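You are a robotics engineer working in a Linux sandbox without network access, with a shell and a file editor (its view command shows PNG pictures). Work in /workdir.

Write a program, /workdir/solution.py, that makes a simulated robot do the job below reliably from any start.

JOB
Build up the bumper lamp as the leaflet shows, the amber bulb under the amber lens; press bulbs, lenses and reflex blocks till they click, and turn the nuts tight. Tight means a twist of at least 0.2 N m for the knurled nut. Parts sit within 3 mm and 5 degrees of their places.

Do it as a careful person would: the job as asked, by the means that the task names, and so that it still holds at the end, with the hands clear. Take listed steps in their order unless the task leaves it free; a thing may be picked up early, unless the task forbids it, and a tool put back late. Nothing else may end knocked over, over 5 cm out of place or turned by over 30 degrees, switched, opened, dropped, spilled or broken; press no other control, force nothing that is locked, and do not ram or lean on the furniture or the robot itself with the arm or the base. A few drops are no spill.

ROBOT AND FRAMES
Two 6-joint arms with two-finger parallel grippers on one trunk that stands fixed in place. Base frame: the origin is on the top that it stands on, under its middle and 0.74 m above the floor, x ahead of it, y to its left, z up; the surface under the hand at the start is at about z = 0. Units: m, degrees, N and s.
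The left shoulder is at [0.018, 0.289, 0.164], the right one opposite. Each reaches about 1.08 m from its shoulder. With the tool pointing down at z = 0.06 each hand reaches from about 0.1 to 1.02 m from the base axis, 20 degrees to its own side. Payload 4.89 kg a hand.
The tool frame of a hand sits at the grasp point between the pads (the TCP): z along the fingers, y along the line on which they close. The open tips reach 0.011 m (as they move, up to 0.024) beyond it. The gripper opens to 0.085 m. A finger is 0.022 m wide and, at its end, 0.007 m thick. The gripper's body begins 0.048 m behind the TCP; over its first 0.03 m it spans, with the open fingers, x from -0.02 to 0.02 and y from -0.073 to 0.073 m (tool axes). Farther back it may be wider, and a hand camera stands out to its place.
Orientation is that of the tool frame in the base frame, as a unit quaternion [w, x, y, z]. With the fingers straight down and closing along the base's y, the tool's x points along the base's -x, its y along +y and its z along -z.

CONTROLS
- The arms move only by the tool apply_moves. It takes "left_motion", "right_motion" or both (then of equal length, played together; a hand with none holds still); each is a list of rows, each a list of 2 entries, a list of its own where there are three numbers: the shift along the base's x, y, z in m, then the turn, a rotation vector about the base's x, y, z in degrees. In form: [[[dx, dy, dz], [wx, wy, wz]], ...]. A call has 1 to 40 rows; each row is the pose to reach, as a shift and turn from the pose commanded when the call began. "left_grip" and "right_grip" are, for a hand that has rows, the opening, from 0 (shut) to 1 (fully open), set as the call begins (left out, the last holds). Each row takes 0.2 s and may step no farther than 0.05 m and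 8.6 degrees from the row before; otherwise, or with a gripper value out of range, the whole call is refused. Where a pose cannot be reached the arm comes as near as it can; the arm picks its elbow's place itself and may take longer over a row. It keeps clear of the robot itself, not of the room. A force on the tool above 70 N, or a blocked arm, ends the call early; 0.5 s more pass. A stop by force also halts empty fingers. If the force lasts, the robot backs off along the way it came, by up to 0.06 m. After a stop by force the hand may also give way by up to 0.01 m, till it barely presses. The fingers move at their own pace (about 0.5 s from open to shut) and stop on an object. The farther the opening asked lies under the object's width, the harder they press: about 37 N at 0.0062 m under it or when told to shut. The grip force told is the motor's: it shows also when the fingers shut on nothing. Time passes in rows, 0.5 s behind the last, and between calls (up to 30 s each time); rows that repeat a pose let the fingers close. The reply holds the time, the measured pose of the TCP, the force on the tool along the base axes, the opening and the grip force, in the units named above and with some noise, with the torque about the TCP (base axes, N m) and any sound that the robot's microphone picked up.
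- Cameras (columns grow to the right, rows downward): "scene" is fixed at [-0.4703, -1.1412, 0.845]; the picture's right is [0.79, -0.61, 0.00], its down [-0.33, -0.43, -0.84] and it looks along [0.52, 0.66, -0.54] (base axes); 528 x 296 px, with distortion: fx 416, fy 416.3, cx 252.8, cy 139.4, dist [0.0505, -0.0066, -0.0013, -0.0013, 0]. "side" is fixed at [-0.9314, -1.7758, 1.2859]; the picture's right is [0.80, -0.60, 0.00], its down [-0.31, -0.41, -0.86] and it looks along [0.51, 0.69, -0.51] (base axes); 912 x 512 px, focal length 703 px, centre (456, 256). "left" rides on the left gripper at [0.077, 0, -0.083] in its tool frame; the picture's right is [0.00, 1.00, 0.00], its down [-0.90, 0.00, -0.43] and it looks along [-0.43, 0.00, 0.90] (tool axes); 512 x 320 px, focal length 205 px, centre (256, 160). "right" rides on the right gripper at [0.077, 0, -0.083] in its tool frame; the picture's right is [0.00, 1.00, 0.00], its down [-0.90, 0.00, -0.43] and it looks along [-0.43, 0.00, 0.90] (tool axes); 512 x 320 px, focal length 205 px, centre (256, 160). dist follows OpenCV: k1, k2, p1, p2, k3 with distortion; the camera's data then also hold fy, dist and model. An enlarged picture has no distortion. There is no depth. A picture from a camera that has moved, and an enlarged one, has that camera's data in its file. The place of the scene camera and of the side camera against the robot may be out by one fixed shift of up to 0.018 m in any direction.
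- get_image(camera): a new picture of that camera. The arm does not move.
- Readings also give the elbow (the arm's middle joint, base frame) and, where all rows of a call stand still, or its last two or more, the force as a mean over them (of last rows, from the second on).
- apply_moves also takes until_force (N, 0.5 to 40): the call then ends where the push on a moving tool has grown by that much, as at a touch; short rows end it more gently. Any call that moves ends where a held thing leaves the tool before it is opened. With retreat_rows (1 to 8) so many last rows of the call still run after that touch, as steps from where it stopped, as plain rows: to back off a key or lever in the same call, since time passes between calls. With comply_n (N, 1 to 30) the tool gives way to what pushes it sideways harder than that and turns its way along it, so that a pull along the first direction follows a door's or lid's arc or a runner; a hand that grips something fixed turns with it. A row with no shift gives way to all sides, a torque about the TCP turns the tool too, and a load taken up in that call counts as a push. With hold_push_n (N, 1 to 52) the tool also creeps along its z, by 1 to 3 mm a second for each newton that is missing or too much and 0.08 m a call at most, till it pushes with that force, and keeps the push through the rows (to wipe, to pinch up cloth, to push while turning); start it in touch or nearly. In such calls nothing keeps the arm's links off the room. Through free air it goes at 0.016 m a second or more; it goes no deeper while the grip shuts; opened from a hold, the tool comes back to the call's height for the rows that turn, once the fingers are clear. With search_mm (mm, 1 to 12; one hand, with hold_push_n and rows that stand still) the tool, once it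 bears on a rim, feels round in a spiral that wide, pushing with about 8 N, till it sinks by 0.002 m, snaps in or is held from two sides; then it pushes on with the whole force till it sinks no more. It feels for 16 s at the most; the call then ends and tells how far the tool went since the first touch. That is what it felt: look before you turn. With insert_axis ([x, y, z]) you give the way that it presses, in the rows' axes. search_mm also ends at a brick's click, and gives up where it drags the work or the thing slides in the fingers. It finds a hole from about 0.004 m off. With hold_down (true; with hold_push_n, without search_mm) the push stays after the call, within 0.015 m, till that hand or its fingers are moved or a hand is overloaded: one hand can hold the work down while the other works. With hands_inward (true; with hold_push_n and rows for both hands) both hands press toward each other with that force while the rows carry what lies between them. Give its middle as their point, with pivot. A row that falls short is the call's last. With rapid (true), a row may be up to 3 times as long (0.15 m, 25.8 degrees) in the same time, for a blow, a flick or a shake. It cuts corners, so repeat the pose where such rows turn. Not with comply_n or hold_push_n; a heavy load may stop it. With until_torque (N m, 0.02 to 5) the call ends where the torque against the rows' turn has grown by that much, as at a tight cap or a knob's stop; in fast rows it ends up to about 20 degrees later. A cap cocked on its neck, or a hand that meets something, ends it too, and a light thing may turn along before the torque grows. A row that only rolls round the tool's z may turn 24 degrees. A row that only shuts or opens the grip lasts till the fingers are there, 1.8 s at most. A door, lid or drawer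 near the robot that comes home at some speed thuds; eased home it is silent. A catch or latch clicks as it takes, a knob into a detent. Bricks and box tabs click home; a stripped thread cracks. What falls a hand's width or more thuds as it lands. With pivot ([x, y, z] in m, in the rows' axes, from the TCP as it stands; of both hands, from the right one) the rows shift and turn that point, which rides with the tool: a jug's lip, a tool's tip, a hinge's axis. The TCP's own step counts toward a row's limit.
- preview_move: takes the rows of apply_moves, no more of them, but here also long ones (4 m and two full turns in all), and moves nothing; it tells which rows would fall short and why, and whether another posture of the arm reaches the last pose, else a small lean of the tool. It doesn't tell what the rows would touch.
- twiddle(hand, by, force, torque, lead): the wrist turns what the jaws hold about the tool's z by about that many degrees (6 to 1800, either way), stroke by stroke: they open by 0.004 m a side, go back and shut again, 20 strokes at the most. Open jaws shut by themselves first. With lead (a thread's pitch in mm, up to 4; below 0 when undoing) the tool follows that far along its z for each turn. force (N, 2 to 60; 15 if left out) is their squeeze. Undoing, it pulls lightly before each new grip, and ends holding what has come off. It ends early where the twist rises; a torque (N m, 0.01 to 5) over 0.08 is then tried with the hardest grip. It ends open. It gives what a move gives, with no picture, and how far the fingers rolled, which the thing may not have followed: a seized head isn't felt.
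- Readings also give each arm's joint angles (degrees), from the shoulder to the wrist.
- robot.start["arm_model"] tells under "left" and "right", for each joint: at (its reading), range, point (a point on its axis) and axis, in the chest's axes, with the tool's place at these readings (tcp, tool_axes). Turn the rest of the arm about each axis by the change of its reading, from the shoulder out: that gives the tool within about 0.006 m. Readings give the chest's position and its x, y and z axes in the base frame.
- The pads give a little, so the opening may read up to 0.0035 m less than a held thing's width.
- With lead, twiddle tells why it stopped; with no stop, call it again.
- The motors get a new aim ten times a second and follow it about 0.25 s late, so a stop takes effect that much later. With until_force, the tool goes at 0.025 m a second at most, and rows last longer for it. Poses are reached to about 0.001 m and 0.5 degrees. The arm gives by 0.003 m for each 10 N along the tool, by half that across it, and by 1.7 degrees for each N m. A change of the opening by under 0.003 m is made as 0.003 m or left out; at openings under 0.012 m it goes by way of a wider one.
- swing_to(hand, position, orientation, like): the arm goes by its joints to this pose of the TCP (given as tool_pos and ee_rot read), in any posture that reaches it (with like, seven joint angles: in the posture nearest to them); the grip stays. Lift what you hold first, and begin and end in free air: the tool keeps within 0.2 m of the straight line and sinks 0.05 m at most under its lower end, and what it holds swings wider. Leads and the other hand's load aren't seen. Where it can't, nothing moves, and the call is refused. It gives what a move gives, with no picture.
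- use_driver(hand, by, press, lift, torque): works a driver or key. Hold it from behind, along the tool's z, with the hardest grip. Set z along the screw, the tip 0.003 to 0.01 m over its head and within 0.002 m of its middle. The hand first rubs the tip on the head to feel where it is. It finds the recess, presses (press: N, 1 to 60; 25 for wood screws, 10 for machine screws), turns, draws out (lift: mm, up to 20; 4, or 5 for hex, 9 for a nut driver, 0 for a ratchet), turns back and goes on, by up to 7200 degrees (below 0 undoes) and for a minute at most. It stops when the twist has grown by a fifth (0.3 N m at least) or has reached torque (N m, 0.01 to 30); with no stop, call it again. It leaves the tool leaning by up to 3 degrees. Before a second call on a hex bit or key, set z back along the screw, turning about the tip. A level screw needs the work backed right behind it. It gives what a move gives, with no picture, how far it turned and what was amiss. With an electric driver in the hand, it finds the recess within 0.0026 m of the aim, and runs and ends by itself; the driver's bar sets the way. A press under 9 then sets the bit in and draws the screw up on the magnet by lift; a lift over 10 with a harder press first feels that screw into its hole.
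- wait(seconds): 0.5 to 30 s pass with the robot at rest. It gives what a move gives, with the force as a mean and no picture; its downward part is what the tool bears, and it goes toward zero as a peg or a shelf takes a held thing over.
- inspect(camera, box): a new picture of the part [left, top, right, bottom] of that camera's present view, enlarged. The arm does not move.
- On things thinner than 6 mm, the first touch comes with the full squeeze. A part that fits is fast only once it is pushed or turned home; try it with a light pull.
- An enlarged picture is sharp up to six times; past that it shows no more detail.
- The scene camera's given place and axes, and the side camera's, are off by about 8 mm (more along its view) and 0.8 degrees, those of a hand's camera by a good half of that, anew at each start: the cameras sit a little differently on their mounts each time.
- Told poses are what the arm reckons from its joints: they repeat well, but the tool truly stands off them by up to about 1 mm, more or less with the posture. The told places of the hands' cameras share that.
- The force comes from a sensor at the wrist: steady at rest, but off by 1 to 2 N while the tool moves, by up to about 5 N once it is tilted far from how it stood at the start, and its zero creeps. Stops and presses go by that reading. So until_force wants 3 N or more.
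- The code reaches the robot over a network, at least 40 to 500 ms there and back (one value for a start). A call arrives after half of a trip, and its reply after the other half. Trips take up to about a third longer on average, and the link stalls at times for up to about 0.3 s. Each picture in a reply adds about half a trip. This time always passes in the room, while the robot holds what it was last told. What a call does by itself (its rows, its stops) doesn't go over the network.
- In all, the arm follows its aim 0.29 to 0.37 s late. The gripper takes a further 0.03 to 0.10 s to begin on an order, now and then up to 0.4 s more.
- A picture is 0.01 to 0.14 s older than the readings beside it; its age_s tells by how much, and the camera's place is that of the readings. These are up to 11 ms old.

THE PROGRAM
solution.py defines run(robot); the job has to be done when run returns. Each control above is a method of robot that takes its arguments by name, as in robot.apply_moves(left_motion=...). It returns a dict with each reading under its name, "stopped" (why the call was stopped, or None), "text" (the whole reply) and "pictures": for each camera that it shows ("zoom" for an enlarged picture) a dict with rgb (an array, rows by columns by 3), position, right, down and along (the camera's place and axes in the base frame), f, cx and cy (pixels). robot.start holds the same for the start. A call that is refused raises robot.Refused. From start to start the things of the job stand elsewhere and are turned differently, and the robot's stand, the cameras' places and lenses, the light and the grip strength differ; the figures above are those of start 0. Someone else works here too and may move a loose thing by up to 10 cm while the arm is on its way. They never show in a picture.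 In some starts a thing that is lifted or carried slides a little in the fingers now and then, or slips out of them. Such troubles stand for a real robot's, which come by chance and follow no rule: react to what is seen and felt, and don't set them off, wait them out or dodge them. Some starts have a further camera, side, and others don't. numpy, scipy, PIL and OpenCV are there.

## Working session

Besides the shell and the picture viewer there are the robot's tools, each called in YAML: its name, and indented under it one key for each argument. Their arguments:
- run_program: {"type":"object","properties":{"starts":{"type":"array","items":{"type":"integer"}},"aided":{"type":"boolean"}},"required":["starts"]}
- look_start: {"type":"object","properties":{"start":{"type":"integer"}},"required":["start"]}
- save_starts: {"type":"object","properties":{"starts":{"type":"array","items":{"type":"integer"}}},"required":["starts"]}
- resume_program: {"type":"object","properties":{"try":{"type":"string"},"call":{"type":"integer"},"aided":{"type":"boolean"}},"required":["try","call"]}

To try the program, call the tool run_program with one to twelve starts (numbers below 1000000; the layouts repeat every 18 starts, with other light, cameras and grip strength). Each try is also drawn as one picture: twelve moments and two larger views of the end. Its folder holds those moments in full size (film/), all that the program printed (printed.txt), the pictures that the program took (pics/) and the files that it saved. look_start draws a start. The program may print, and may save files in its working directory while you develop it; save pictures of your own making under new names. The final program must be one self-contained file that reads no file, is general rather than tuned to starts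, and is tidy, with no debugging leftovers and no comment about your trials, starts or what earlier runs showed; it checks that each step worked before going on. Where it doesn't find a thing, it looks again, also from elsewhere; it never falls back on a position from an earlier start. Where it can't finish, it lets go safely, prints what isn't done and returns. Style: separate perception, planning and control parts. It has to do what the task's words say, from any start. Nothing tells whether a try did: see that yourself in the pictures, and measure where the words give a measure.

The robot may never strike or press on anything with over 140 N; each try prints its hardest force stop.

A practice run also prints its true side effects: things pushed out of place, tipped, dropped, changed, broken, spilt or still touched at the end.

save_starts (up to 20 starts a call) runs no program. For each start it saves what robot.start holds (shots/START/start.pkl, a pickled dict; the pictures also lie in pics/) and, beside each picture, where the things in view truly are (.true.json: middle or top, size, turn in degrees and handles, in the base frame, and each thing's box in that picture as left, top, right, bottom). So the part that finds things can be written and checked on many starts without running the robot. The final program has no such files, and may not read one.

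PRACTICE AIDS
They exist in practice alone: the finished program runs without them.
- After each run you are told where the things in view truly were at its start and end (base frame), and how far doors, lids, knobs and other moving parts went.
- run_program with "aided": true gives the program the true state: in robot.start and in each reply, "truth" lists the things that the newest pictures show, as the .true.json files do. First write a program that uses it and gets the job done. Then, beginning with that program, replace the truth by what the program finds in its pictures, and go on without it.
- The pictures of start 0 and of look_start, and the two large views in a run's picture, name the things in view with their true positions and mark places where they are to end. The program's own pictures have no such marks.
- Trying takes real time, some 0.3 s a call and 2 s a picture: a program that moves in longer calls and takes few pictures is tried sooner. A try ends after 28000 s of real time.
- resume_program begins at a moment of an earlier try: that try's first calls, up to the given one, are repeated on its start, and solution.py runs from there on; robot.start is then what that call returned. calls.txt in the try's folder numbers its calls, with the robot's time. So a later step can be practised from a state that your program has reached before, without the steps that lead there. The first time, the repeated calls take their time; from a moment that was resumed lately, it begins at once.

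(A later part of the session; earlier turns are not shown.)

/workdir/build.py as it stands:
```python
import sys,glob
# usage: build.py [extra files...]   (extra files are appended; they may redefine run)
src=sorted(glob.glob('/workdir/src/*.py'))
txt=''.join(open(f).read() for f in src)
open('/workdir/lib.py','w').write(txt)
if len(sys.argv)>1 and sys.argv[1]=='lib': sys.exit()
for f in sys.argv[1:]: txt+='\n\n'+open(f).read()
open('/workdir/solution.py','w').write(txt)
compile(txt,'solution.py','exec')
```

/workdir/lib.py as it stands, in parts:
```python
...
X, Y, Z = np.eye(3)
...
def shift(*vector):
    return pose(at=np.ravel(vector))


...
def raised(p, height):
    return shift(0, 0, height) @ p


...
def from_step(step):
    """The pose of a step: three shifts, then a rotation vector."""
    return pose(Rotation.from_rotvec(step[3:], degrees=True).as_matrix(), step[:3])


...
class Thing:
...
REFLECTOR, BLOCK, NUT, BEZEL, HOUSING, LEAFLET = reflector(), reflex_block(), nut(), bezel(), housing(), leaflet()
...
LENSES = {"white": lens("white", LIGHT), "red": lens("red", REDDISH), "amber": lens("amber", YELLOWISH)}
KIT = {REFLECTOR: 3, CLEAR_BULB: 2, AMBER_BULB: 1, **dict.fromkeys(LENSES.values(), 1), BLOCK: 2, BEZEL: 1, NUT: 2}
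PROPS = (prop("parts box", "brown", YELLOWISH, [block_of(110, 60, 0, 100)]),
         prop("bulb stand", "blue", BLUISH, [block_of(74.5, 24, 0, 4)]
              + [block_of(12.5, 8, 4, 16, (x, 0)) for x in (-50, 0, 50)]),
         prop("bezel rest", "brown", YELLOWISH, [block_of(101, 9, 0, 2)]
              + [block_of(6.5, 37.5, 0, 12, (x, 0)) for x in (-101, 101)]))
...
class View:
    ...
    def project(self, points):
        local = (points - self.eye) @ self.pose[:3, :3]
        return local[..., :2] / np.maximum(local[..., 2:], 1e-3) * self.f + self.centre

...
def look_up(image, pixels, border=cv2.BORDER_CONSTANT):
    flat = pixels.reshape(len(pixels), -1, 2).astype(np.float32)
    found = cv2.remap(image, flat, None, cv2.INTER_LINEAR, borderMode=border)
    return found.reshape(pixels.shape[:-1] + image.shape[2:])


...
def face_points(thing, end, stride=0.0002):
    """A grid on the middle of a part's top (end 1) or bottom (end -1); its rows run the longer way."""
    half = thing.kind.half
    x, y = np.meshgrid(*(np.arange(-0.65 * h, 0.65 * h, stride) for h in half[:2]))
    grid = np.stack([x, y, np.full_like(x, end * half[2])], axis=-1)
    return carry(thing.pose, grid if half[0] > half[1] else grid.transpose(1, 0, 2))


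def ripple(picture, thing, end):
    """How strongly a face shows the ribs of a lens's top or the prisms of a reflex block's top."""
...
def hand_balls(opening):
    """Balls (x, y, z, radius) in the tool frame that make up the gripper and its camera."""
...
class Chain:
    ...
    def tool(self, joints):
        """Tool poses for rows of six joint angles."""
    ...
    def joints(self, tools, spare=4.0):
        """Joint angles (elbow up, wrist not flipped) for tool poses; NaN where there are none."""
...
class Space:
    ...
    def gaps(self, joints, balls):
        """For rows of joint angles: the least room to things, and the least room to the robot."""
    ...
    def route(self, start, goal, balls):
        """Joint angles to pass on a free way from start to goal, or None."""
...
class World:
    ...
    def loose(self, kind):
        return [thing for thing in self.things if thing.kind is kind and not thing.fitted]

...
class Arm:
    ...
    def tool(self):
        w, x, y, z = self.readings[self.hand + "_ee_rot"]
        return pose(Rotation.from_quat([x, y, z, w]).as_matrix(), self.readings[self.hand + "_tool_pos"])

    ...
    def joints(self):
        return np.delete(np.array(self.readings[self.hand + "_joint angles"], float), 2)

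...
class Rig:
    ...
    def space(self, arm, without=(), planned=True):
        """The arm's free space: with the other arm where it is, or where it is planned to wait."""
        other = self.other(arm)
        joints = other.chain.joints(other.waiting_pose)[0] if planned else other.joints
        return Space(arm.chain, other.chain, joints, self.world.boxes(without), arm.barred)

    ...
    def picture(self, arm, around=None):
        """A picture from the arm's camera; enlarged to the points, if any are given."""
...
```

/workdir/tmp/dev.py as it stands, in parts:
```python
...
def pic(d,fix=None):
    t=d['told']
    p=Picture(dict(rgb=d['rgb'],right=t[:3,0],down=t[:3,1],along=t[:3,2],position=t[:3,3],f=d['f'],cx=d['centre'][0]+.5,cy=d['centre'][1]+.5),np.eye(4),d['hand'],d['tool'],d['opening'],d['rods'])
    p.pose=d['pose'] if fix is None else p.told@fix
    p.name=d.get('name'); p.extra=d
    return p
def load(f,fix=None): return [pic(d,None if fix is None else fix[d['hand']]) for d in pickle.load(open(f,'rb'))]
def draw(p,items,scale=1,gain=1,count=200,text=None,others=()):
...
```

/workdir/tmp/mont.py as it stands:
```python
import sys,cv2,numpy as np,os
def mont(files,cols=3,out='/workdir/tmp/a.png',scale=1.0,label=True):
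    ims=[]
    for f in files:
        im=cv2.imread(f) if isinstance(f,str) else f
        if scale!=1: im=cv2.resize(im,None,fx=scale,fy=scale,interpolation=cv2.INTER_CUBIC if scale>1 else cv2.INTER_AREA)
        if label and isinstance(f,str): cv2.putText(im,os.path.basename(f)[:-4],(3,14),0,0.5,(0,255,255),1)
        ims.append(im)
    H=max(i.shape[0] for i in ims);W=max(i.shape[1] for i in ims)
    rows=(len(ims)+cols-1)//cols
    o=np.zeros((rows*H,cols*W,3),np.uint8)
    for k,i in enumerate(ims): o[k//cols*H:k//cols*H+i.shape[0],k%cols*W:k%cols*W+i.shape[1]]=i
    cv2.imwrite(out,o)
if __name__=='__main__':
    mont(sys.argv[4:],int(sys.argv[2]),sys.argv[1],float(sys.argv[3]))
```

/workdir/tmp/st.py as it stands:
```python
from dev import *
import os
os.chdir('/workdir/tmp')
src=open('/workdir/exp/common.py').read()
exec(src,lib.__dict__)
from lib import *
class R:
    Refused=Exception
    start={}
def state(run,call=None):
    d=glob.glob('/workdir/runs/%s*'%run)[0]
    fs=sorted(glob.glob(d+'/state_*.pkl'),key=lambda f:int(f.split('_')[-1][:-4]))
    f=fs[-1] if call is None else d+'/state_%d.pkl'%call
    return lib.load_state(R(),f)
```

```bash
cd /workdir && cp -r src src_022 && python3 build.py lib && cat > tmp/ev.py <<'EOF'
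from dev import *
K={k.name:k for k in list(KIT)+[BEZEL,HOUSING,LEAFLET]+list(PROPS)}
TN={'reflector':'chrome reflector','bezel':'lamp bezel','white lens':'white lamp lens','red lens':'red lamp lens','amber lens':'amber lamp lens','reflex block':'red reflex block','nut':'knurled nut'}
def true_of(p,at):
    tr=p.extra['truth']
    if not tr: return None
    ts=tr['things'] if isinstance(tr,dict) else tr
    ts=[t for t in ts if t['name']==TN.get(p.extra['kind'],p.extra['kind'])]
    if not ts: return None
    t=min(ts,key=lambda t:np.linalg.norm(np.array(t['centre'])-at))
    return t if np.linalg.norm(np.array(t['centre'])-at)<0.04 else None
def pics(runs,name):
    for run in runs:
        for d in pickle.load(open(glob.glob('/workdir/runs/%s*/kept.pkl'%run)[0],'rb')):
            if d['name']==name: yield run,pic(d)
def known(p): return [Thing(K[n],a) for n,a in p.extra.get('known',[])]
RUNS=['021_start1','022_start3','022_start4','022_start8']
EOF
cat > tmp/ev_held.py <<'EOF'
from ev import *
rows=[]
for run,p in pics(RUNS,'held'):
    k=K[p.extra['kind']]; t=true_of(p,p.extra['start'][:3,3])
    if t is None: continue
    R=p.tool[:3,:3]; c=np.array(t['centre'])
    e0=(p.extra['start'][:3,3]-c)@R*1e3; e1=(p.extra['at'][:3,3]-c)@R*1e3
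    print(run[4:],p.hand[0],'#%d'%p.extra['call'],'%-12s'%k.name,'expected-true',e0.round(1),'fit-true',e1.round(1),'g',(-Z@R).round(1))
EOF
cd tmp && python3 ev_held.py | cut -c1-130 | head -130
```

```text
start1 l #127 reflector    expected-true [ 0.8 -0.1 -0.5] fit-true [-0.   0.1 -1.4] g [-0.  0.  1.]
start1 r #168 reflector    expected-true [ 0.1  0.2 -2.8] fit-true [-0.5 -0.  -0.9] g [0. 0. 1.]
start1 l #192 reflector    expected-true [ 0.4  0.2 -2.1] fit-true [ 0.9 -0.8 -0.6] g [-0.8  0.   0.6]
start1 l #230 reflector    expected-true [ 0.9 -0.1 -2.9] fit-true [-0.  -0.8 -2. ] g [ 0.6 -0.   0.8]
start1 l #243 reflector    expected-true [ 0.2 -0.1  1. ] fit-true [-0.5  1.   0.1] g [0.7 0.  0.7]
start1 l #258 reflector    expected-true [ 0.3 -0.9 -1.5] fit-true [ 1.2  0.1 -1.3] g [-0.  0.  1.]
start1 l #303 clear bulb   expected-true [ 0.8  1.1 -3.5] fit-true [ 0.9  0.2 -2.8] g [ 0.8 -0.   0.6]
start1 l #309 clear bulb   expected-true [ 1.1  1.2 -3.4] fit-true [-1.3  0.2 -0.1] g [ 0.8 -0.   0.6]
start1 l #316 clear bulb   expected-true [-0.1 -0.6  1.1] fit-true [-0.4 -0.4 -0.5] g [ 0.5 -0.1  0.9]
start1 l #323 clear bulb   expected-true [-0.7  0.2  1.2] fit-true [-1.6 -0.6  0.6] g [ 0.7 -0.   0.7]
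start1 l #345 clear bulb   expected-true [-0.4 -1.  -0.6] fit-true [ 0.4 -0.1 -1.4] g [-0.3  0.1  0.9]
start1 l #390 clear bulb   expected-true [ 1.1 -0.2  0.6] fit-true [ 0.7 -0.7 -1. ] g [-0.6  0.   0.8]
start1 l #404 clear bulb   expected-true [ 0.6 -0.4 -0.1] fit-true [ 1.  -0.3 -2.1] g [ 0.6 -0.   0.8]
start1 r #449 amber bulb   expected-true [-0.  -0.3 -0.3] fit-true [-3.6 -0.2  5. ] g [ 0.4 -0.   0.9]
start1 r #488 amber bulb   expected-true [-0.5  0.2  0.2] fit-true [-2.   1.   0.1] g [0.6 0.  0.8]
start1 r #511 white lens   expected-true [ 1.6 -0.6 -1.9] fit-true [-0.   0.2 -2.1] g [ 0.8 -0.   0.6]
start1 r #545 white lens   expected-true [-1.3 -0.   0.7] fit-true [-2.8 -0.6  0.9] g [0.7 0.  0.7]
start1 r #558 white lens   expected-true [-0.5 -0.4 -2.2] fit-true [ 0.1  0.1 -1.3] g [0.8 0.  0.6]
start1 r #572 white lens   expected-true [-0.7 -0.  -1.7] fit-true [ 0.2 -0.5 -2.8] g [0. 0. 1.]
start1 r #579 white lens   expected-true [ 0.  -0.2 -2.7] fit-true [ 0.3 -0.  -2.5] g [-0.  0.  1.]
start1 r #609 red lens     expected-true [ 0.1 -0.3 -1.2] fit-true [-1.1  0.5 -1. ] g [ 0.8 -0.   0.6]
start1 r #658 red lens     expected-true [-0.2  0.3 -2.5] fit-true [-0.7  1.  -1.5] g [0.7 0.  0.7]
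start1 r #672 red lens     expected-true [ 0.2  0.4 -0.7] fit-true [-0.   0.2 -1.7] g [-0.  0.  1.]
start1 r #696 amber lens   expected-true [-0.5  0.1 -1.5] fit-true [-0.7  1.1 -0.7] g [ 0.6 -0.   0.8]
start1 r #742 amber lens   expected-true [ 0.   0.  -0.5] fit-true [ 1.3  0.1 -1.6] g [0. 0. 1.]
start1 r #755 amber lens   expected-true [-0.7 -0.3 -1.4] fit-true [-1.1 -0.4 -0.7] g [ 0. -0.  1.]
start1 r #797 reflex block expected-true [-5.6 -3.7  2.4] fit-true [-6.5 -3.5  3.2] g [ 0. -0.  1.]
start1 r #818 reflex block expected-true [-0.6  0.6 -0.8] fit-true [-1.2 -0.2  0.1] g [ 0.7 -0.   0.7]
start1 r #831 reflex block expected-true [ 0.6  0.2 -1.4] fit-true [ 0.5  0.9 -1.1] g [0.6 0.  0.8]
start1 r #902 reflex block expected-true [-1.3 -0.1 -0.1] fit-true [ 0.5 -0.6 -0.9] g [-0.8  0.   0.6]
start1 r #917 reflex block expected-true [ 1.2 -0.1 -0.3] fit-true [-0.6 -0.3 -0.2] g [0. 0. 1.]
start1 r #940 bezel        expected-true [ 1.3  0.2 -0.7] fit-true [ 1.6  0.5 -0. ] g [ 0. -0.  1.]
start1 r #956 nut          expected-true [ 0.3 -0.3 -1.6] fit-true [ 0.2 -0.6 -1.5] g [0. 0. 1.]
start1 r #971 nut          expected-true [ 0.8  0.1 -1.3] fit-true [ 1.7 -0.4 -2.2] g [-0.3  0.   0.9]
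start1 r #1000 nut          expected-true [-0.2  0.3 -0.5] fit-true [ 0.1 -0.  -1.3] g [-0. -0.  1.]
start3 l #91 reflector    expected-true [ 0.3 -0.3 -1.1] fit-true [ 0.1  0.3 -1.3] g [ 0. -0.  1.]
start3 l #106 reflector    expected-true [ 0.8 -0.5 -1.6] fit-true [ 1.4 -0.6 -1.6] g [-0.  0.  1.]
start3 l #120 reflector    expected-true [-0.1 -0.1 -2. ] fit-true [ 0.2  0.  -1.2] g [-0. -0.  1.]
start3 r #136 reflector    expected-true [ 0.1 -0.2 -0.4] fit-true [-0.1 -0.7 -0.4] g [ 0. -0.  1.]
start3 l #152 clear bulb   expected-true [-0.3 -0.4 -3.1] fit-true [-0.9 -0.   0.3] g [ 0.6 -0.   0.8]
start3 l #173 clear bulb   expected-true [ 1.3  0.1 -0.5] fit-true [ 1.8 -0.  -0.6] g [-0.3 -0.   0.9]
start3 l #187 clear bulb   expected-true [ 0.4 -0.6 -2.7] fit-true [-0.9  0.1  0.4] g [ 0.6 -0.   0.8]
start3 l #193 clear bulb   expected-true [-0.8  0.2  0.8] fit-true [-0.7 -0.2  0. ] g [ 0.6 -0.   0.8]
start3 l #214 amber bulb   expected-true [-0.2 -0.5 -0.9] fit-true [-0.9 -0.2  0.2] g [ 0.6 -0.   0.8]
start3 r #243 white lens   expected-true [-0.3 -0.4 -1.5] fit-true [-0.1 -0.1 -1.3] g [0.8 0.  0.6]
start3 l #260 white lens   expected-true [-0.3 -0.1 -2.2] fit-true [ 0.3  0.6 -2.1] g [-0. -0.  1.]
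start3 l #267 white lens   expected-true [ 0.6  0.2 -1.9] fit-true [ 0.9  0.5 -1.6] g [-0. -0.  1.]
start3 l #275 white lens   expected-true [ 0.3  0.7 -2.2] fit-true [ 0.3  0.6 -2.5] g [ 0. -0.  1.]
start3 l #283 white lens   expected-true [-0.2  0.8 -1.8] fit-true [ 0.6  0.8 -1.8] g [0. 0. 1.]
start3 l #293 white lens   expected-true [ 2.1  1.7 -2.1] fit-true [ 1.6  0.6 -1.7] g [-0. -0.  1.]
start3 l #309 white lens   expected-true [ 0.2  0.  -0.9] fit-true [ 1.   0.6 -2.3] g [ 0. -0.  1.]
start3 l #316 white lens   expected-true [ 0.2  0.1 -1.9] fit-true [ 0.5  0.2 -2.1] g [-0. -0.  1.]
start3 l #324 white lens   expected-true [ 0.5  1.1 -2.1] fit-true [ 0.6  1.1 -2.2] g [-0. -0.  1.]
start3 l #332 white lens   expected-true [ 0.2  0.3 -2. ] fit-true [ 1.   0.6 -2.1] g [ 0. -0.  1.]
start3 l #342 white lens   expected-true [ 1.7  1.6 -2.9] fit-true [ 0.9  0.6 -2. ] g [0. 0. 1.]
start3 l #358 white lens   expected-true [-0.1  0.3 -0.7] fit-true [ 0.6  1.  -1.9] g [-0. -0.  1.]
start3 l #365 white lens   expected-true [ 1.   0.9 -2.3] fit-true [ 1.1  0.7 -2.1] g [ 0. -0.  1.]
start3 r #395 red lens     expected-true [-0.6  0.4 -2.3] fit-true [-0.1  0.4 -1.3] g [ 0.7 -0.   0.7]
start3 l #412 red lens     expected-true [-0.5 -0.  -0.9] fit-true [-0.6  0.7 -0.7] g [-0. -0.  1.]
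start3 r #439 amber lens   expected-true [ 13.1   0.6 -13. ] fit-true [ 2.5  1.  -3.1] g [ 0.7 -0.   0.7]
start3 r #459 amber lens   expected-true [-0.6 -0.1 -2. ] fit-true [-0.2 -0.9 -0.6] g [0. 0. 1.]
start3 l #486 reflex block expected-true [0.5 0.3 0. ] fit-true [ 0.2 -0.1 -0.5] g [0. 0. 1.]
start3 l #493 reflex block expected-true [ 0.3 -0.8 -1. ] fit-true [ 0.7 -0.7 -0.7] g [0. 0. 1.]
start3 r #519 reflex block expected-true [ 0.8 -0.3 -1.2] fit-true [-0.3 -0.1 -1.2] g [0. 0. 1.]
start3 l #553 bezel        expected-true [-0.2  0.3  0.3] fit-true [-0.1  0.7 -0.3] g [-0. -0.  1.]
start3 l #568 nut          expected-true [-0.3 -0.8 -0.6] fit-true [-0.3 -0.1 -1.4] g [-0. -0.  1.]
start3 r #586 nut          expected-true [-0.8 -0.1 -1.8] fit-true [ 0.8 -0.6 -1.6] g [ 0. -0.  1.]
start4 l #120 reflector    expected-true [ 1.9 -1.2 -4.8] fit-true [-0.9 -1.6  0.6] g [-0. -0.  1.]
start4 l #135 reflector    expected-true [-0.7 -1.4 -2.3] fit-true [-0.1 -2.8 -1.1] g [-0.3  0.   0.9]
start4 l #148 reflector    expected-true [ 2.5 -1.4  0. ] fit-true [ 0.  -1.9 -0.1] g [-0. -0.  1.]
start4 l #162 reflector    expected-true [-0.9 -0.7 -1.4] fit-true [-0.7 -0.2 -0.7] g [-0.6  0.   0.8]
start4 l #175 reflector    expected-true [ 0.4 -1.3 -0.6] fit-true [ 0.3 -1.9 -0.3] g [-0. -0.  1.]
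start4 l #189 clear bulb   expected-true [ 0.7 -0.7 -1.6] fit-true [-1.2 -1.3  2. ] g [ 0.6 -0.   0.8]
start4 l #195 clear bulb   expected-true [-0.8 -1.9  1.2] fit-true [-0.6 -1.9  1.6] g [ 0.6 -0.   0.8]
start4 l #216 clear bulb   expected-true [ 0.2  0.3 -0.7] fit-true [ 0.6  0.9 -0.6] g [-0.  0.  1.]
start4 l #230 clear bulb   expected-true [ 0.3 -0.7 -1.5] fit-true [-1.7 -1.6  1.1] g [ 0.6 -0.   0.8]
start4 l #236 clear bulb   expected-true [-0.9 -1.7  1.7] fit-true [-0.9 -1.5  1.6] g [ 0.6 -0.   0.8]
start4 l #258 amber bulb   expected-true [ 0.7 -0.7 -1.2] fit-true [-1.  -1.9 -0.3] g [-0.  -0.2  1. ]
start4 l #271 amber bulb   expected-true [-0.5 -0.6 -0.3] fit-true [-0.6 -1.3 -0.5] g [ 0.6 -0.   0.8]
start4 r #313 white lens   expected-true [ 0.3  0.3 -0.1] fit-true [ 1.  -0.2  0. ] g [-0.8  0.   0.6]
start4 l #329 white lens   expected-true [ 1.1 -0.8 -7.1] fit-true [ 0.6 -1.7 -1.3] g [-0. -0.  1.]
start4 l #336 white lens   expected-true [ 0.4 -1.6 -1.9] fit-true [ 0.8 -1.2 -1.9] g [ 0. -0.  1.]
start4 r #362 red lens     expected-true [ 1.4 -0.2 -1. ] fit-true [0.1 0.5 0. ] g [ 0.7 -0.   0.7]
start4 r #376 red lens     expected-true [-0.4 -0.1 -6. ] fit-true [-1.4  0.4  0.3] g [0. 0. 1.]
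start4 r #402 amber lens   expected-true [ 1.   0.4 -0.7] fit-true [ 0.1  0.6 -0.6] g [ 0.7 -0.   0.7]
start4 l #418 amber lens   expected-true [-0.8 -0.5 -0.9] fit-true [-1.2 -1.1 -0.3] g [-0. -0.  1.]
start4 r #445 reflex block expected-true [ 0.  -0.7 -0.7] fit-true [-0.3 -0.5  0.1] g [ 0. -0.  1.]
start4 r #470 reflex block expected-true [ 1.2  0.3 -1. ] fit-true [-0.7  0.2 -0.8] g [-0. -0.  1.]
start4 l #501 bezel        expected-true [-0.6  1.1 -3.8] fit-true [1.2 1.3 0.4] g [0. 0. 1.]
start4 r #519 nut          expected-true [ 1.  -0.2 -1.6] fit-true [-0.5  0.2 -0.7] g [0. 0. 1.]
start4 l #536 nut          expected-true [-0.5 -0.6 -1.6] fit-true [-0.3 -0.7 -1.7] g [-0. -0.  1.]
start8 r #92 reflector    expected-true [-0.4 -0.4 -0.9] fit-true [ 0.   0.1 -1.1] g [ 0. -0.  1.]
start8 l #107 reflector    expected-true [ 0.6  0.4 -1.4] fit-true [-0.1  1.2 -0.9] g [ 0. -0.  1.]
start8 l #121 reflector    expected-true [ 0.4  0.  -0.4] fit-true [-6.6 -0.1 10.2] g [0.6 0.  0.8]
start8 l #136 reflector    expected-true [0.6 0.2 0.7] fit-true [ 1.9 -0.6  1.4] g [0.6 0.  0.8]
start8 l #160 reflector    expected-true [ 0.6 -0.1 -0.3] fit-true [-1.4  0.   4.6] g [0.6 0.  0.8]
start8 l #174 reflector    expected-true [-0.1 -0.  -0.3] fit-true [-1.8 -0.1  1.2] g [0.6 0.  0.8]
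start8 l #188 reflector    expected-true [-0.4 -0.3 -0.5] fit-true [ 0.3  0.5 -0.7] g [ 0. -0.  1.]
start8 l #202 clear bulb   expected-true [ 1.2 -0.1 -0. ] fit-true [-0.5 -0.5 -0.4] g [0.6 0.  0.8]
start8 l #224 clear bulb   expected-true [1.2 0.1 0.6] fit-true [ 1.7 -0.1 -0.8] g [-0.6 -0.   0.8]
start8 l #237 clear bulb   expected-true [ 0.6 -0.3 -0.7] fit-true [ 1.  -1.5 -1.2] g [0.6 0.  0.8]
start8 r #262 amber bulb   expected-true [ 0.4 -0.3 -1. ] fit-true [-0.2 -1.  -0.6] g [0.6 0.  0.8]
start8 l #292 white lens   expected-true [ 0.3 -0.  -1.4] fit-true [-0.2 -1.  -1.1] g [0.8 0.  0.6]
start8 l #305 white lens   expected-true [ 1.1  0.1 -2.4] fit-true [ 0.4  0.9 -1.6] g [ 0. -0.  1.]
start8 r #330 red lens     expected-true [ 0.6 -0.2 -1.8] fit-true [ 0.3 -0.7 -0.1] g [ 0.7 -0.   0.7]
start8 r #343 red lens     expected-true [ 0.2 -0.4 -1. ] fit-true [ 0.1  0.3 -1.4] g [ 0. -0.  1.]
start8 r #366 amber lens   expected-true [-0.8  0.7 -1.6] fit-true [-1.6 -0.   0. ] g [0.7 0.  0.7]
start8 r #379 amber lens   expected-true [-0.1 -0.2 -2.6] fit-true [ 0.6 -1.3 -1.5] g [-0.  0.  1.]
start8 r #383 amber lens   expected-true [ 1.2 -1.2 -1.8] fit-true [ 0.5 -0.8 -1.9] g [-0. -0.  1.]
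start8 r #387 amber lens   expected-true [-0.2 -0.9 -1.4] fit-true [ 0.3 -0.9 -1.8] g [ 0. -0.  1.]
start8 r #391 amber lens   expected-true [ 0.5 -1.2 -1.8] fit-true [ 0.3 -1.2 -1.8] g [-0. -0.  1.]
start8 r #396 amber lens   expected-true [ 0.3 -0.5 -1.7] fit-true [ 1.3 -0.4 -2.2] g [-0. -0.  1.]
start8 r #413 amber lens   expected-true [-0.3 -0.7 -1.5] fit-true [-0.4 -0.3 -0.9] g [0.7 0.  0.7]
```

```bash
cd /workdir/tmp && cat > t1.py <<'EOF'
from ev import *
ims=[]
for run,p in pics(['022_start8'],'spot'):
    if p.extra['call'] in (67,70): ims.append(draw(p,[],text='spot %d'%p.extra['call']))
for run,p in pics(['022_start8'],'refit'):
    if p.extra['call'] in (115,143): ims.append(draw(p,[(K[p.extra['kind']].shape,p.extra['at'])],count=100,text='refit %d'%p.extra['call']))
for run,p in pics(['022_start8','022_start4'],'end'):
    if 'lens' in p.extra['kind'] and (run=='022_start8' and p.extra['call'] in (357,403,276) or run=='022_start4' and p.extra['call'] in (285,288)):
        th=Thing(K[p.extra['kind']],p.extra['at']); im=draw(p,[],text='end %d %.4f'%(p.extra['call'],ripple(p,th,p.extra['e'])))
        fp=face_points(th,p.extra['e']); cv2.polylines(im,[p.project(fp[[0,0,-1,-1],[0,-1,-1,0]]).astype(np.int32)],True,(0,255,0))
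        ims.append(im)
mont(ims,3,scale=1)
EOF
python3 t1.py
```

```text
(no output)
```

View /workdir/tmp/a.png

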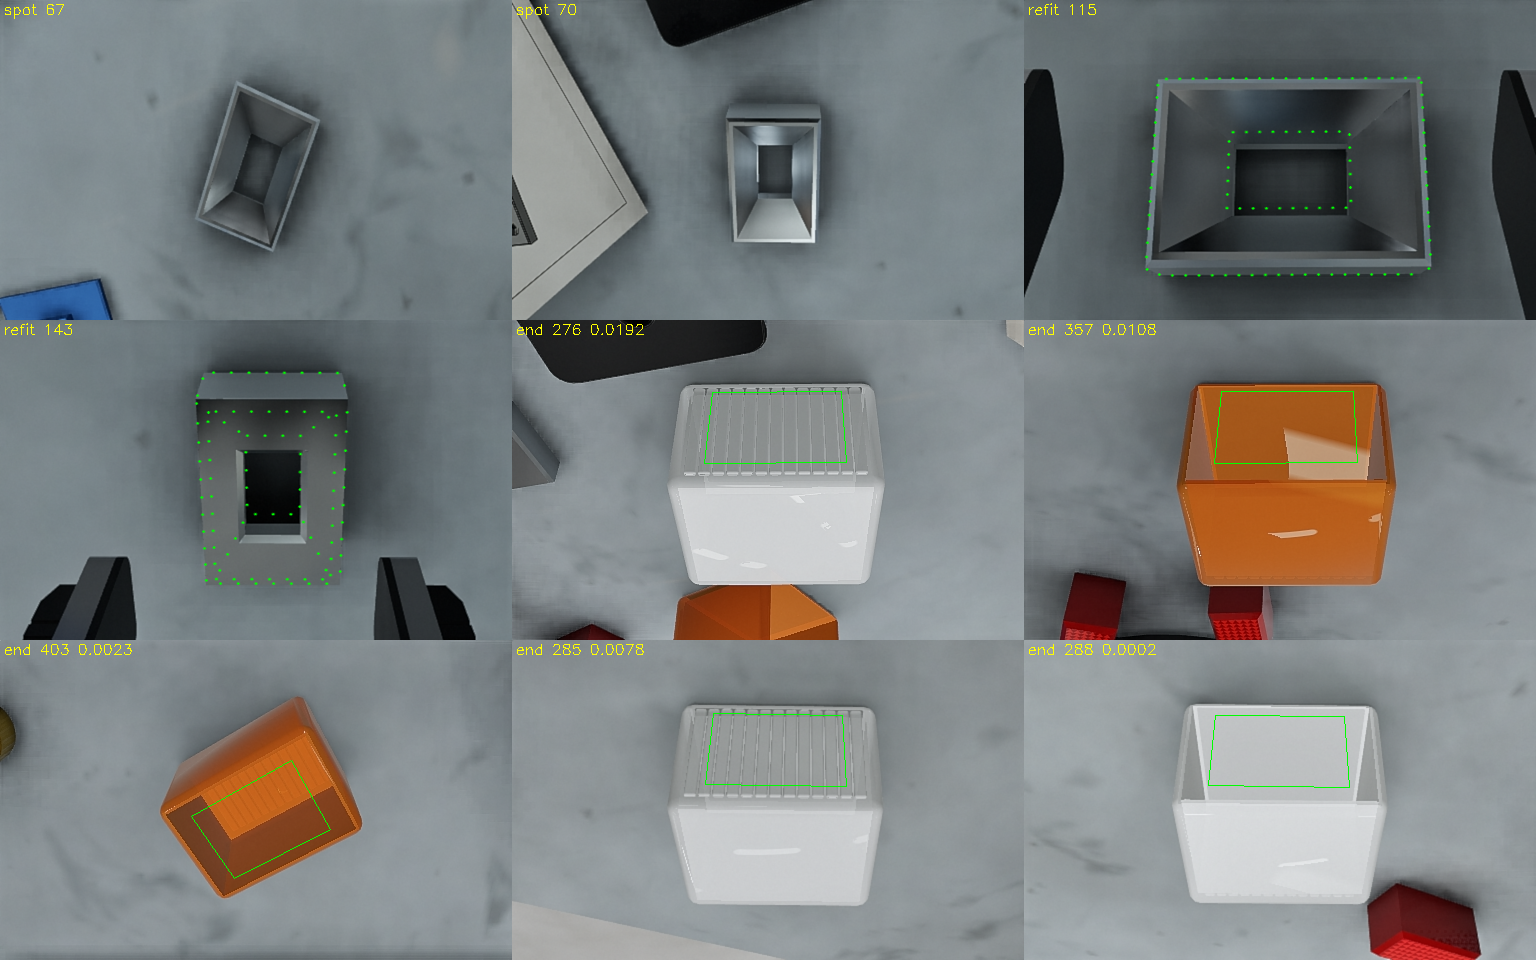

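```bash
cd /workdir/tmp && cat > t2.py <<'EOF'
from ev import *
ALL=['020_start0','020_start1','020_start2','020_start3']+RUNS
def ripple2(picture, thing, end):
    stride = 0.0002
    shade = np.log(look_up(picture.smooth, picture.project(face_points(thing, end, stride))).mean(axis=2) + 5)
    profile = shade.mean(axis=0)
    profile = (profile - ndimage.gaussian_filter1d(profile, 12)) * np.hanning(len(profile))
    turns = np.arange(len(profile)) * stride / thing.kind.pattern * np.array([[0.97], [1], [1.03],[0.7],[1.3],[1.5]])
    a=np.abs(np.exp(2j * np.pi * turns) @ profile) * 4 / len(profile)
    return a[:3].max(), a[3:]
for run,p in pics(ALL,'end'):
    th=Thing(K[p.extra['kind']],p.extra['at']); a,b=ripple2(p,th,p.extra['e'])
    print(run,p.extra['call'],th.kind.name,p.extra['e'],'%.4f'%a,(b*1e3).round(1),'-> %.4f'%(a-1.3*b.mean()))
EOF
python3 t2.py | sort -k9 -t'>' -g | awk -F'->' '{print $2, $1}' | sort -g | head -50; grep -A1 '^#418' ../runs/022_start8/replies.txt | tr '|' '\n' | grep right_; cat ../src/40_kin.py
```

```text
 -0.0036 022_start8 403 amber lens 1 0.0023 [3.9 8.4 1.2] 
 -0.0016 021_start1 536 white lens 1 0.0004 [0.2 4.3 0.2] 
 -0.0014 022_start8 357 amber lens 1 0.0108 [17.6  6.2  4.4] 
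 -0.0010 022_start8 279 white lens -1 0.0007 [3.5 0.1 0.1] 
 -0.0002 022_start3 228 white lens 1 0.0008 [1.7 0.4 0.1] 
 -0.0002 022_start4 302 white lens -1 0.0004 [0.5 0.3 0.4] 
 -0.0001 021_start1 645 red lens 1 0.0003 [0.4 0.2 0.4] 
 -0.0001 021_start1 787 reflex block 1 0.0009 [0.3 1.3 0.8] 
 -0.0000 020_start0 210 white lens 1 0.0009 [1.3 0.4 0.4] 
 -0.0000 022_start4 288 white lens -1 0.0002 [0.1 0.1 0.1] 
 0.0002 021_start1 596 red lens 1 0.0010 [0.6 0.4 0.8] 
 0.0060 022_start4 299 white lens 1 0.0076 [1.5 1.  1.2] 
 0.0071 022_start4 285 white lens 1 0.0078 [0.6 0.6 0.5] 
 0.0165 022_start3 231 white lens -1 0.0179 [1.  1.8 0.5] 
 0.0190 022_start8 276 white lens 1 0.0192 [0.1 0.2 0. ] 
 0.0267 021_start1 686 amber lens 1 0.0288 [1.4 1.7 1.6] 
 0.0325 022_start3 349 white lens 1 0.0337 [1.  0.7 1. ] 
 0.0331 021_start1 734 amber lens 1 0.0335 [0.2 0.3 0.5] 
 0.0332 022_start3 451 amber lens 1 0.0346 [1.5 0.6 1. ] 
 0.0349 022_start3 300 white lens 1 0.0357 [0.1 1.  0.6] 
 0.0434 021_start1 502 white lens 1 0.0441 [0.4 0.7 0.5] 
 0.0443 022_start4 393 amber lens 1 0.0493 [4.1 3.  4.4] 
 0.0505 022_start8 321 red lens 1 0.0858 [29.9 26.9 24.7] 
 0.0839 020_start0 268 red lens 1 0.0900 [7.8 3.1 3.1] 
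 0.0945 022_start4 433 reflex block 1 0.0958 [1.4 1.  0.5] 
 0.0955 022_start4 461 reflex block 1 0.0968 [0.8 1.  1.4] 
 0.0987 022_start3 428 amber lens 1 0.1058 [7.4 4.5 4.4] 
 0.1014 022_start3 509 reflex block 1 0.1032 [2.6 1.2 0.3] 
 0.1017 021_start1 789 reflex block 1 0.1032 [2.6 0.6 0.2] 
 0.1040 021_start1 769 reflex block 1 0.1063 [2.6 1.4 1.2] 
 0.1126 021_start1 894 reflex block 1 0.1287 [19.9 11.2  5.9] 
 0.1164 022_start4 351 red lens 1 0.1257 [8.6 7.3 5.5] 
 0.1170 022_start3 383 red lens 1 0.1303 [11.9 10.2  8.5] 
 0.1266 022_start3 475 reflex block 1 0.1285 [1.3 2.4 0.7] 
 0.1307 020_start0 356 reflex block 1 0.1324 [2.4 1.1 0.4] 
 0.1341 020_start0 317 amber lens 1 0.1520 [15.8 13.7 11.8] 
 0.1344 021_start1 648 red lens -1 0.1427 [11.5  6.   1.6] 
 0.1370 020_start0 358 reflex block 1 0.1394 [3.1 1.4 0.9] 
 0.1752 021_start1 599 red lens -1 0.1855 [12.3  6.1  5.5] 
#418 apply_moves {'right_motion': 2}
 right_tool_pos: [0.0273, -0.1535, 0.0865] 
 right_ee_rot: [0.367, 0.24, 0.893, -0.098] 
 right_force: [-0.7, 0.1, -4.7] 
 right_ft_torque: [-0.27, -0.52, 0.06] 
 right_opening: 0.0719 
 right_finger_force: 0.1 
 right_joint angles: [97.3, 1.4, 0.0, 134.0, 104.5, 124.1, 137.1] 
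 right_elbow: [0.052, -0.4101, 0.589] 


# ======================================================================================
# Planning: the arms and what is in their way
# ======================================================================================

FULL_OPENING = 0.085
PAD_HALF_WIDTH = 0.011
PAD_LENGTH = 0.0375


def fingertip(opening):
    """How far the fingertips stand beyond the TCP; the fingers swing on links as they close."""
    return np.sqrt(0.0575 ** 2 - (opening / 2 - 0.0055) ** 2) - 0.033


def hand_balls(opening):
    """Balls (x, y, z, radius) in the tool frame that make up the gripper and its camera."""
    tip, half = fingertip(opening), opening / 2
    balls = []
    for side in (-1, 1):
        for x, back in itertools.product((-0.0075, 0, 0.0075), np.linspace(0.0035, 0.036, 6)):
            balls.append([x, side * (half + 0.0037), tip - back, 0.0037])
        knuckle = np.array([half + 0.008, tip - 0.044])
        corner = np.array([half + 0.026, tip - 0.050])
        driver = np.array([0.063, -0.068 - 0.24 * opening])
        for a, b, x in ((knuckle, np.array([0.013, -0.077]), 0.012), (corner, driver, 0.007)):
            for t, s in itertools.product(np.linspace(0, 1, 4), (-1, 1)):
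                y, z = a + t * (b - a)
                balls.append([s * x, side * y, z, 0.0085])
    balls += [[0, y, z, 0.021] for y in (-0.02, 0, 0.02) for z in (-0.069, -0.09)]
    balls += [[0, 0, z, 0.04] for z in (-0.12, -0.145)]
    balls += [[0.084, 0, -0.1, 0.021], [0.06, 0, -0.113, 0.012]]
    balls += [[-0.044, y, z, 0.017] for y in (-0.008, 0.008) for z in (-0.096, -0.112)]
    return np.array(balls)


class Chain:
    """Kinematics of one arm. The right arm is the mirror image of the left one."""

    SHOULDER_SIDE, ELBOW_SIDE, WRIST_SIDE = 0.138, 0.007, 0.134
    UPPER, FORE, WRIST, TOOL = 0.425, 0.392, 0.1, 0.242

    def __init__(self, model, chest):
        self.base = np.add(model["point"][0], chest)
        self.mirror = np.array([1.0, np.sign(self.base[1]), 1.0])
        self.low, self.high = np.delete(np.array(model["range"]), 2, axis=0).T

    def _frames(self, joints):
        q = np.radians(np.atleast_2d(joints)).T[:, :, None]
        ahead = np.cos(q[0]) * X - np.sin(q[0]) * Y
        side = np.sin(q[0]) * X + np.cos(q[0]) * Y
        elbow = self.UPPER * (ahead * np.sin(q[1]) + Z * np.cos(q[1]))
        wrist = elbow + self.FORE * (ahead * np.sin(q[1] + q[2]) + Z * np.cos(q[1] + q[2]))
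        pitch = q[1] + q[2] - q[3]
        link = ahead * np.cos(pitch) - Z * np.sin(pitch)
        z = -(Z * np.cos(pitch) + ahead * np.sin(pitch)) * np.sin(q[4]) - side * np.cos(q[4])
        x = -link * np.cos(q[5]) + np.cross(z, link) * np.sin(q[5])
        centre = wrist - self.WRIST_SIDE * side + self.WRIST * link
        return side, elbow, wrist, link, centre, x, z

    def tool(self, joints):
        """Tool poses for rows of six joint angles."""
        *_, centre, x, z = self._frames(joints)
        out = np.tile(np.eye(4), (len(x), 1, 1))
        out[:, :3, 0], out[:, :3, 2] = x * self.mirror, z * self.mirror
        out[:, :3, 1] = np.cross(out[:, :3, 2], out[:, :3, 0])
        out[:, :3, 3] = (centre + self.TOOL * z) * self.mirror + self.base
        return out

    def joints(self, tools, spare=4.0):
        """Joint angles (elbow up, wrist not flipped) for tool poses; NaN where there are none."""
        tools = np.reshape(tools, (-1, 4, 4))
        x, z = tools[:, :3, 0] * self.mirror, tools[:, :3, 2] * self.mirror
        centre = (tools[:, :3, 3] - self.base) * self.mirror - self.TOOL * z

        def dot(a, b):
            return np.sum(a * b, axis=1)

        with np.errstate(invalid="ignore"):
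            out = np.sqrt(centre[:, 0] ** 2 + centre[:, 1] ** 2 - self.WRIST_SIDE ** 2)
            q1 = -np.arctan2(centre[:, 1], centre[:, 0]) - np.arctan2(self.WRIST_SIDE, out)
            ahead = np.cos(q1)[:, None] * X - np.sin(q1)[:, None] * Y
            side = np.sin(q1)[:, None] * X + np.cos(q1)[:, None] * Y
            q5 = np.arccos(-dot(z, side))
            pitch = np.arctan2(-dot(z, ahead), -z[:, 2])
            link = ahead * np.cos(pitch)[:, None] - Z * np.sin(pitch)[:, None]
            q6 = np.arctan2(dot(x, np.cross(z, link)), -dot(x, link))
            u, v = out - self.WRIST * np.cos(pitch), centre[:, 2] + self.WRIST * np.sin(pitch)
            q3 = np.arccos((u * u + v * v - self.UPPER ** 2 - self.FORE ** 2) / (2 * self.UPPER * self.FORE))
            q2 = np.arctan2(u, v) - np.arctan2(self.FORE * np.sin(q3), self.UPPER + self.FORE * np.cos(q3))
            q = np.degrees(np.c_[q1, q2, q3, q2 + q3 - pitch, q5, q6])
            fine = np.all((q > self.low + spare) & (q < self.high - spare), axis=1)
            fine &= (q[:, 2] > 18) & (q[:, 4] > 20) & (q[:, 4] < 160) & (out > 0.05)
        q[~fine] = np.nan
        return q

    def rods(self, joints):
        """The arm's links as rods with round ends: (starts, ends, radii), from the foot out."""
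        side, elbow, wrist, link, centre, _, z = self._frames(joints)
        hub, bend = np.zeros_like(side), wrist - self.WRIST_SIDE * side
        rods = [(hub - 0.15 * Z, hub - 0.14 * Z, 0.078),
                (hub - 0.12 * Z, hub + 0.025 * Z, 0.064),
                (hub, hub - 0.16 * side, 0.064),
                (hub - self.SHOULDER_SIDE * side, elbow - self.SHOULDER_SIDE * side, 0.056),
                (elbow - 0.02 * side, elbow - 0.16 * side, 0.062),
                (elbow - self.ELBOW_SIDE * side, wrist - self.ELBOW_SIDE * side, 0.044),
                (wrist + 0.015 * side, bend, 0.044),
                (bend - 0.02 * link, centre, 0.044),
                (centre - 0.02 * z, centre + 0.08 * z, 0.044)]
        starts, ends, radii = zip(*rods)
        return (np.stack(starts, 1) * self.mirror + self.base,
                np.stack(ends, 1) * self.mirror + self.base, np.array(radii))


def rod_distance(points, starts, ends, radii):
    """Distances (..., point, rod) from points (..., point, 3) to rods (..., rod, 3)."""
    along = (ends - starts)[..., None, :, :]
    offset = points[..., :, None, :] - starts[..., None, :, :]
    t = np.clip(np.sum(offset * along, -1) / np.sum(along * along, -1), 0, 1)
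    return np.linalg.norm(offset - t[..., None] * along, axis=-1) - radii


def box_distance(points, box):
    """Signed distances from points to a box given as (pose, half sizes)."""
    beyond = np.abs((points - box[0][:3, 3]) @ box[0][:3, :3]) - box[1]
    return np.linalg.norm(np.maximum(beyond, 0), axis=-1) + np.minimum(beyond.max(axis=-1), 0)
```

```bash
cd /workdir/tmp && cat > t3.py <<'EOF'
from st import *
rig=state('022_start8',355); w=rig.world
arm=rig.arms[1]; left=rig.arms[0]
rig.readings['left_joint angles']=[-150.0, -10.1, 0.0, 108.0, 98.0, 89.8, -0.2]
q=np.array([97.3, 1.4, 134.0, 104.5, 124.1, 137.1])
th=w.loose(LENSES['amber'])[0]; th.pose=from_step(np.array([.04,-.16,.0216,80.9,46.7,46.7]))
sp=rig.space(arm,(),False); balls=hand_balls(0.072)
print(arm.chain.low,arm.chain.high)
print(sp.gaps(q,balls)); tool=arm.chain.tool(q)[0]
for h in (0,.02,.04,.06,.09,.12,.16,.25): 
    j=arm.chain.joints(raised(tool,h))[0]; print(h,j,sp.gaps(j,balls) if not np.isnan(j[0]) else None)
for h in (.02,.04,.06,.09,.12): 
    j=arm.chain.joints(tool@shift(0,0,-h))[0]; print('back',h,j,sp.gaps(j,balls) if not np.isnan(j[0]) else None)
goal=arm.chain.joints(arm.waiting_pose)[0]
t=time.time(); print(sp.route(q,goal,balls),time.time()-t)
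EOF
python3 t3.py; grep -A1 '^#41[0-3]' ../runs/022_start8/replies.txt | tr '|' '\n' | grep -e '^#' -e right_joint -e right_tool_pos
```

```text
[-170.  -95.    2.  -66. -170. -175.] [170. 112. 164. 273. 170. 175.]
(array([0.03]), array([0.02]))
0 [ 97.3   1.4 134.  104.5 124.1 137.1] (array([0.03]), array([0.02]))
0.02 [ 97.3   -1.14 132.53 100.48 124.1  137.1 ] (array([0.09]), array([0.02]))
0.04 [ 97.3   -3.44 130.91  96.57 124.1  137.1 ] (array([0.09]), array([0.02]))
0.06 [ 97.3   -5.49 129.15  92.76 124.1  137.1 ] (array([0.09]), array([0.02]))
0.09 [ 97.3   -8.11 126.27  87.26 124.1  137.1 ] (array([0.09]), array([0.02]))
0.12 [ 97.3  -10.23 123.12  81.99 124.1  137.1 ] (array([0.09]), array([0.01]))
0.16 [ 97.3  -12.33 118.54  75.31 124.1  137.1 ] (array([0.09]), array([0.01]))
0.25 [ 97.3  -14.45 106.76  61.41 124.1  137.1 ] (array([0.09]), array([-0.01]))
back 0.02 [ 98.98   1.2  131.04 100.38 123.22 138.83] (array([0.04]), array([0.02]))
back 0.04 [100.57   1.22 128.03  96.53 122.37 140.42] (array([0.09]), array([0.01]))
back 0.06 [102.08   1.43 124.97  92.89 121.55 141.91] (array([0.09]), array([0.01]))
back 0.09 [104.19   2.06 120.27  87.77 120.37 143.95] (array([0.09]), array([0.]))
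back 0.12 [106.14   3.   115.44  82.97 119.25 145.79] (array([0.09]), array([-0.01]))
None 11.998549699783325
#410 apply_moves {'right_motion': 21}
 right_tool_pos: [0.0619, -0.1484, 0.2538] 
 right_joint angles: [83.1, -25.5, 0.0, 124.6, 90.4, 115.2, -106.2] 
#411 apply_moves {'right_motion': 29}
 right_tool_pos: [-0.0219, -0.154, 0.1532] 
 right_joint angles: [98.2, -10.5, 0.0, 128.3, 95.1, 112.1, 65.6] 
#412 apply_moves {'right_motion': 9}
 right_tool_pos: [0.0283, -0.1534, 0.0847] 
 right_joint angles: [97.2, 1.8, 0.0, 134.0, 104.5, 124.2, 137.1] 
#413 inspect {'camera': 'right', 'box': [131, 133, 376, 286]}
#414 apply_moves {'right_motion': 1}
```

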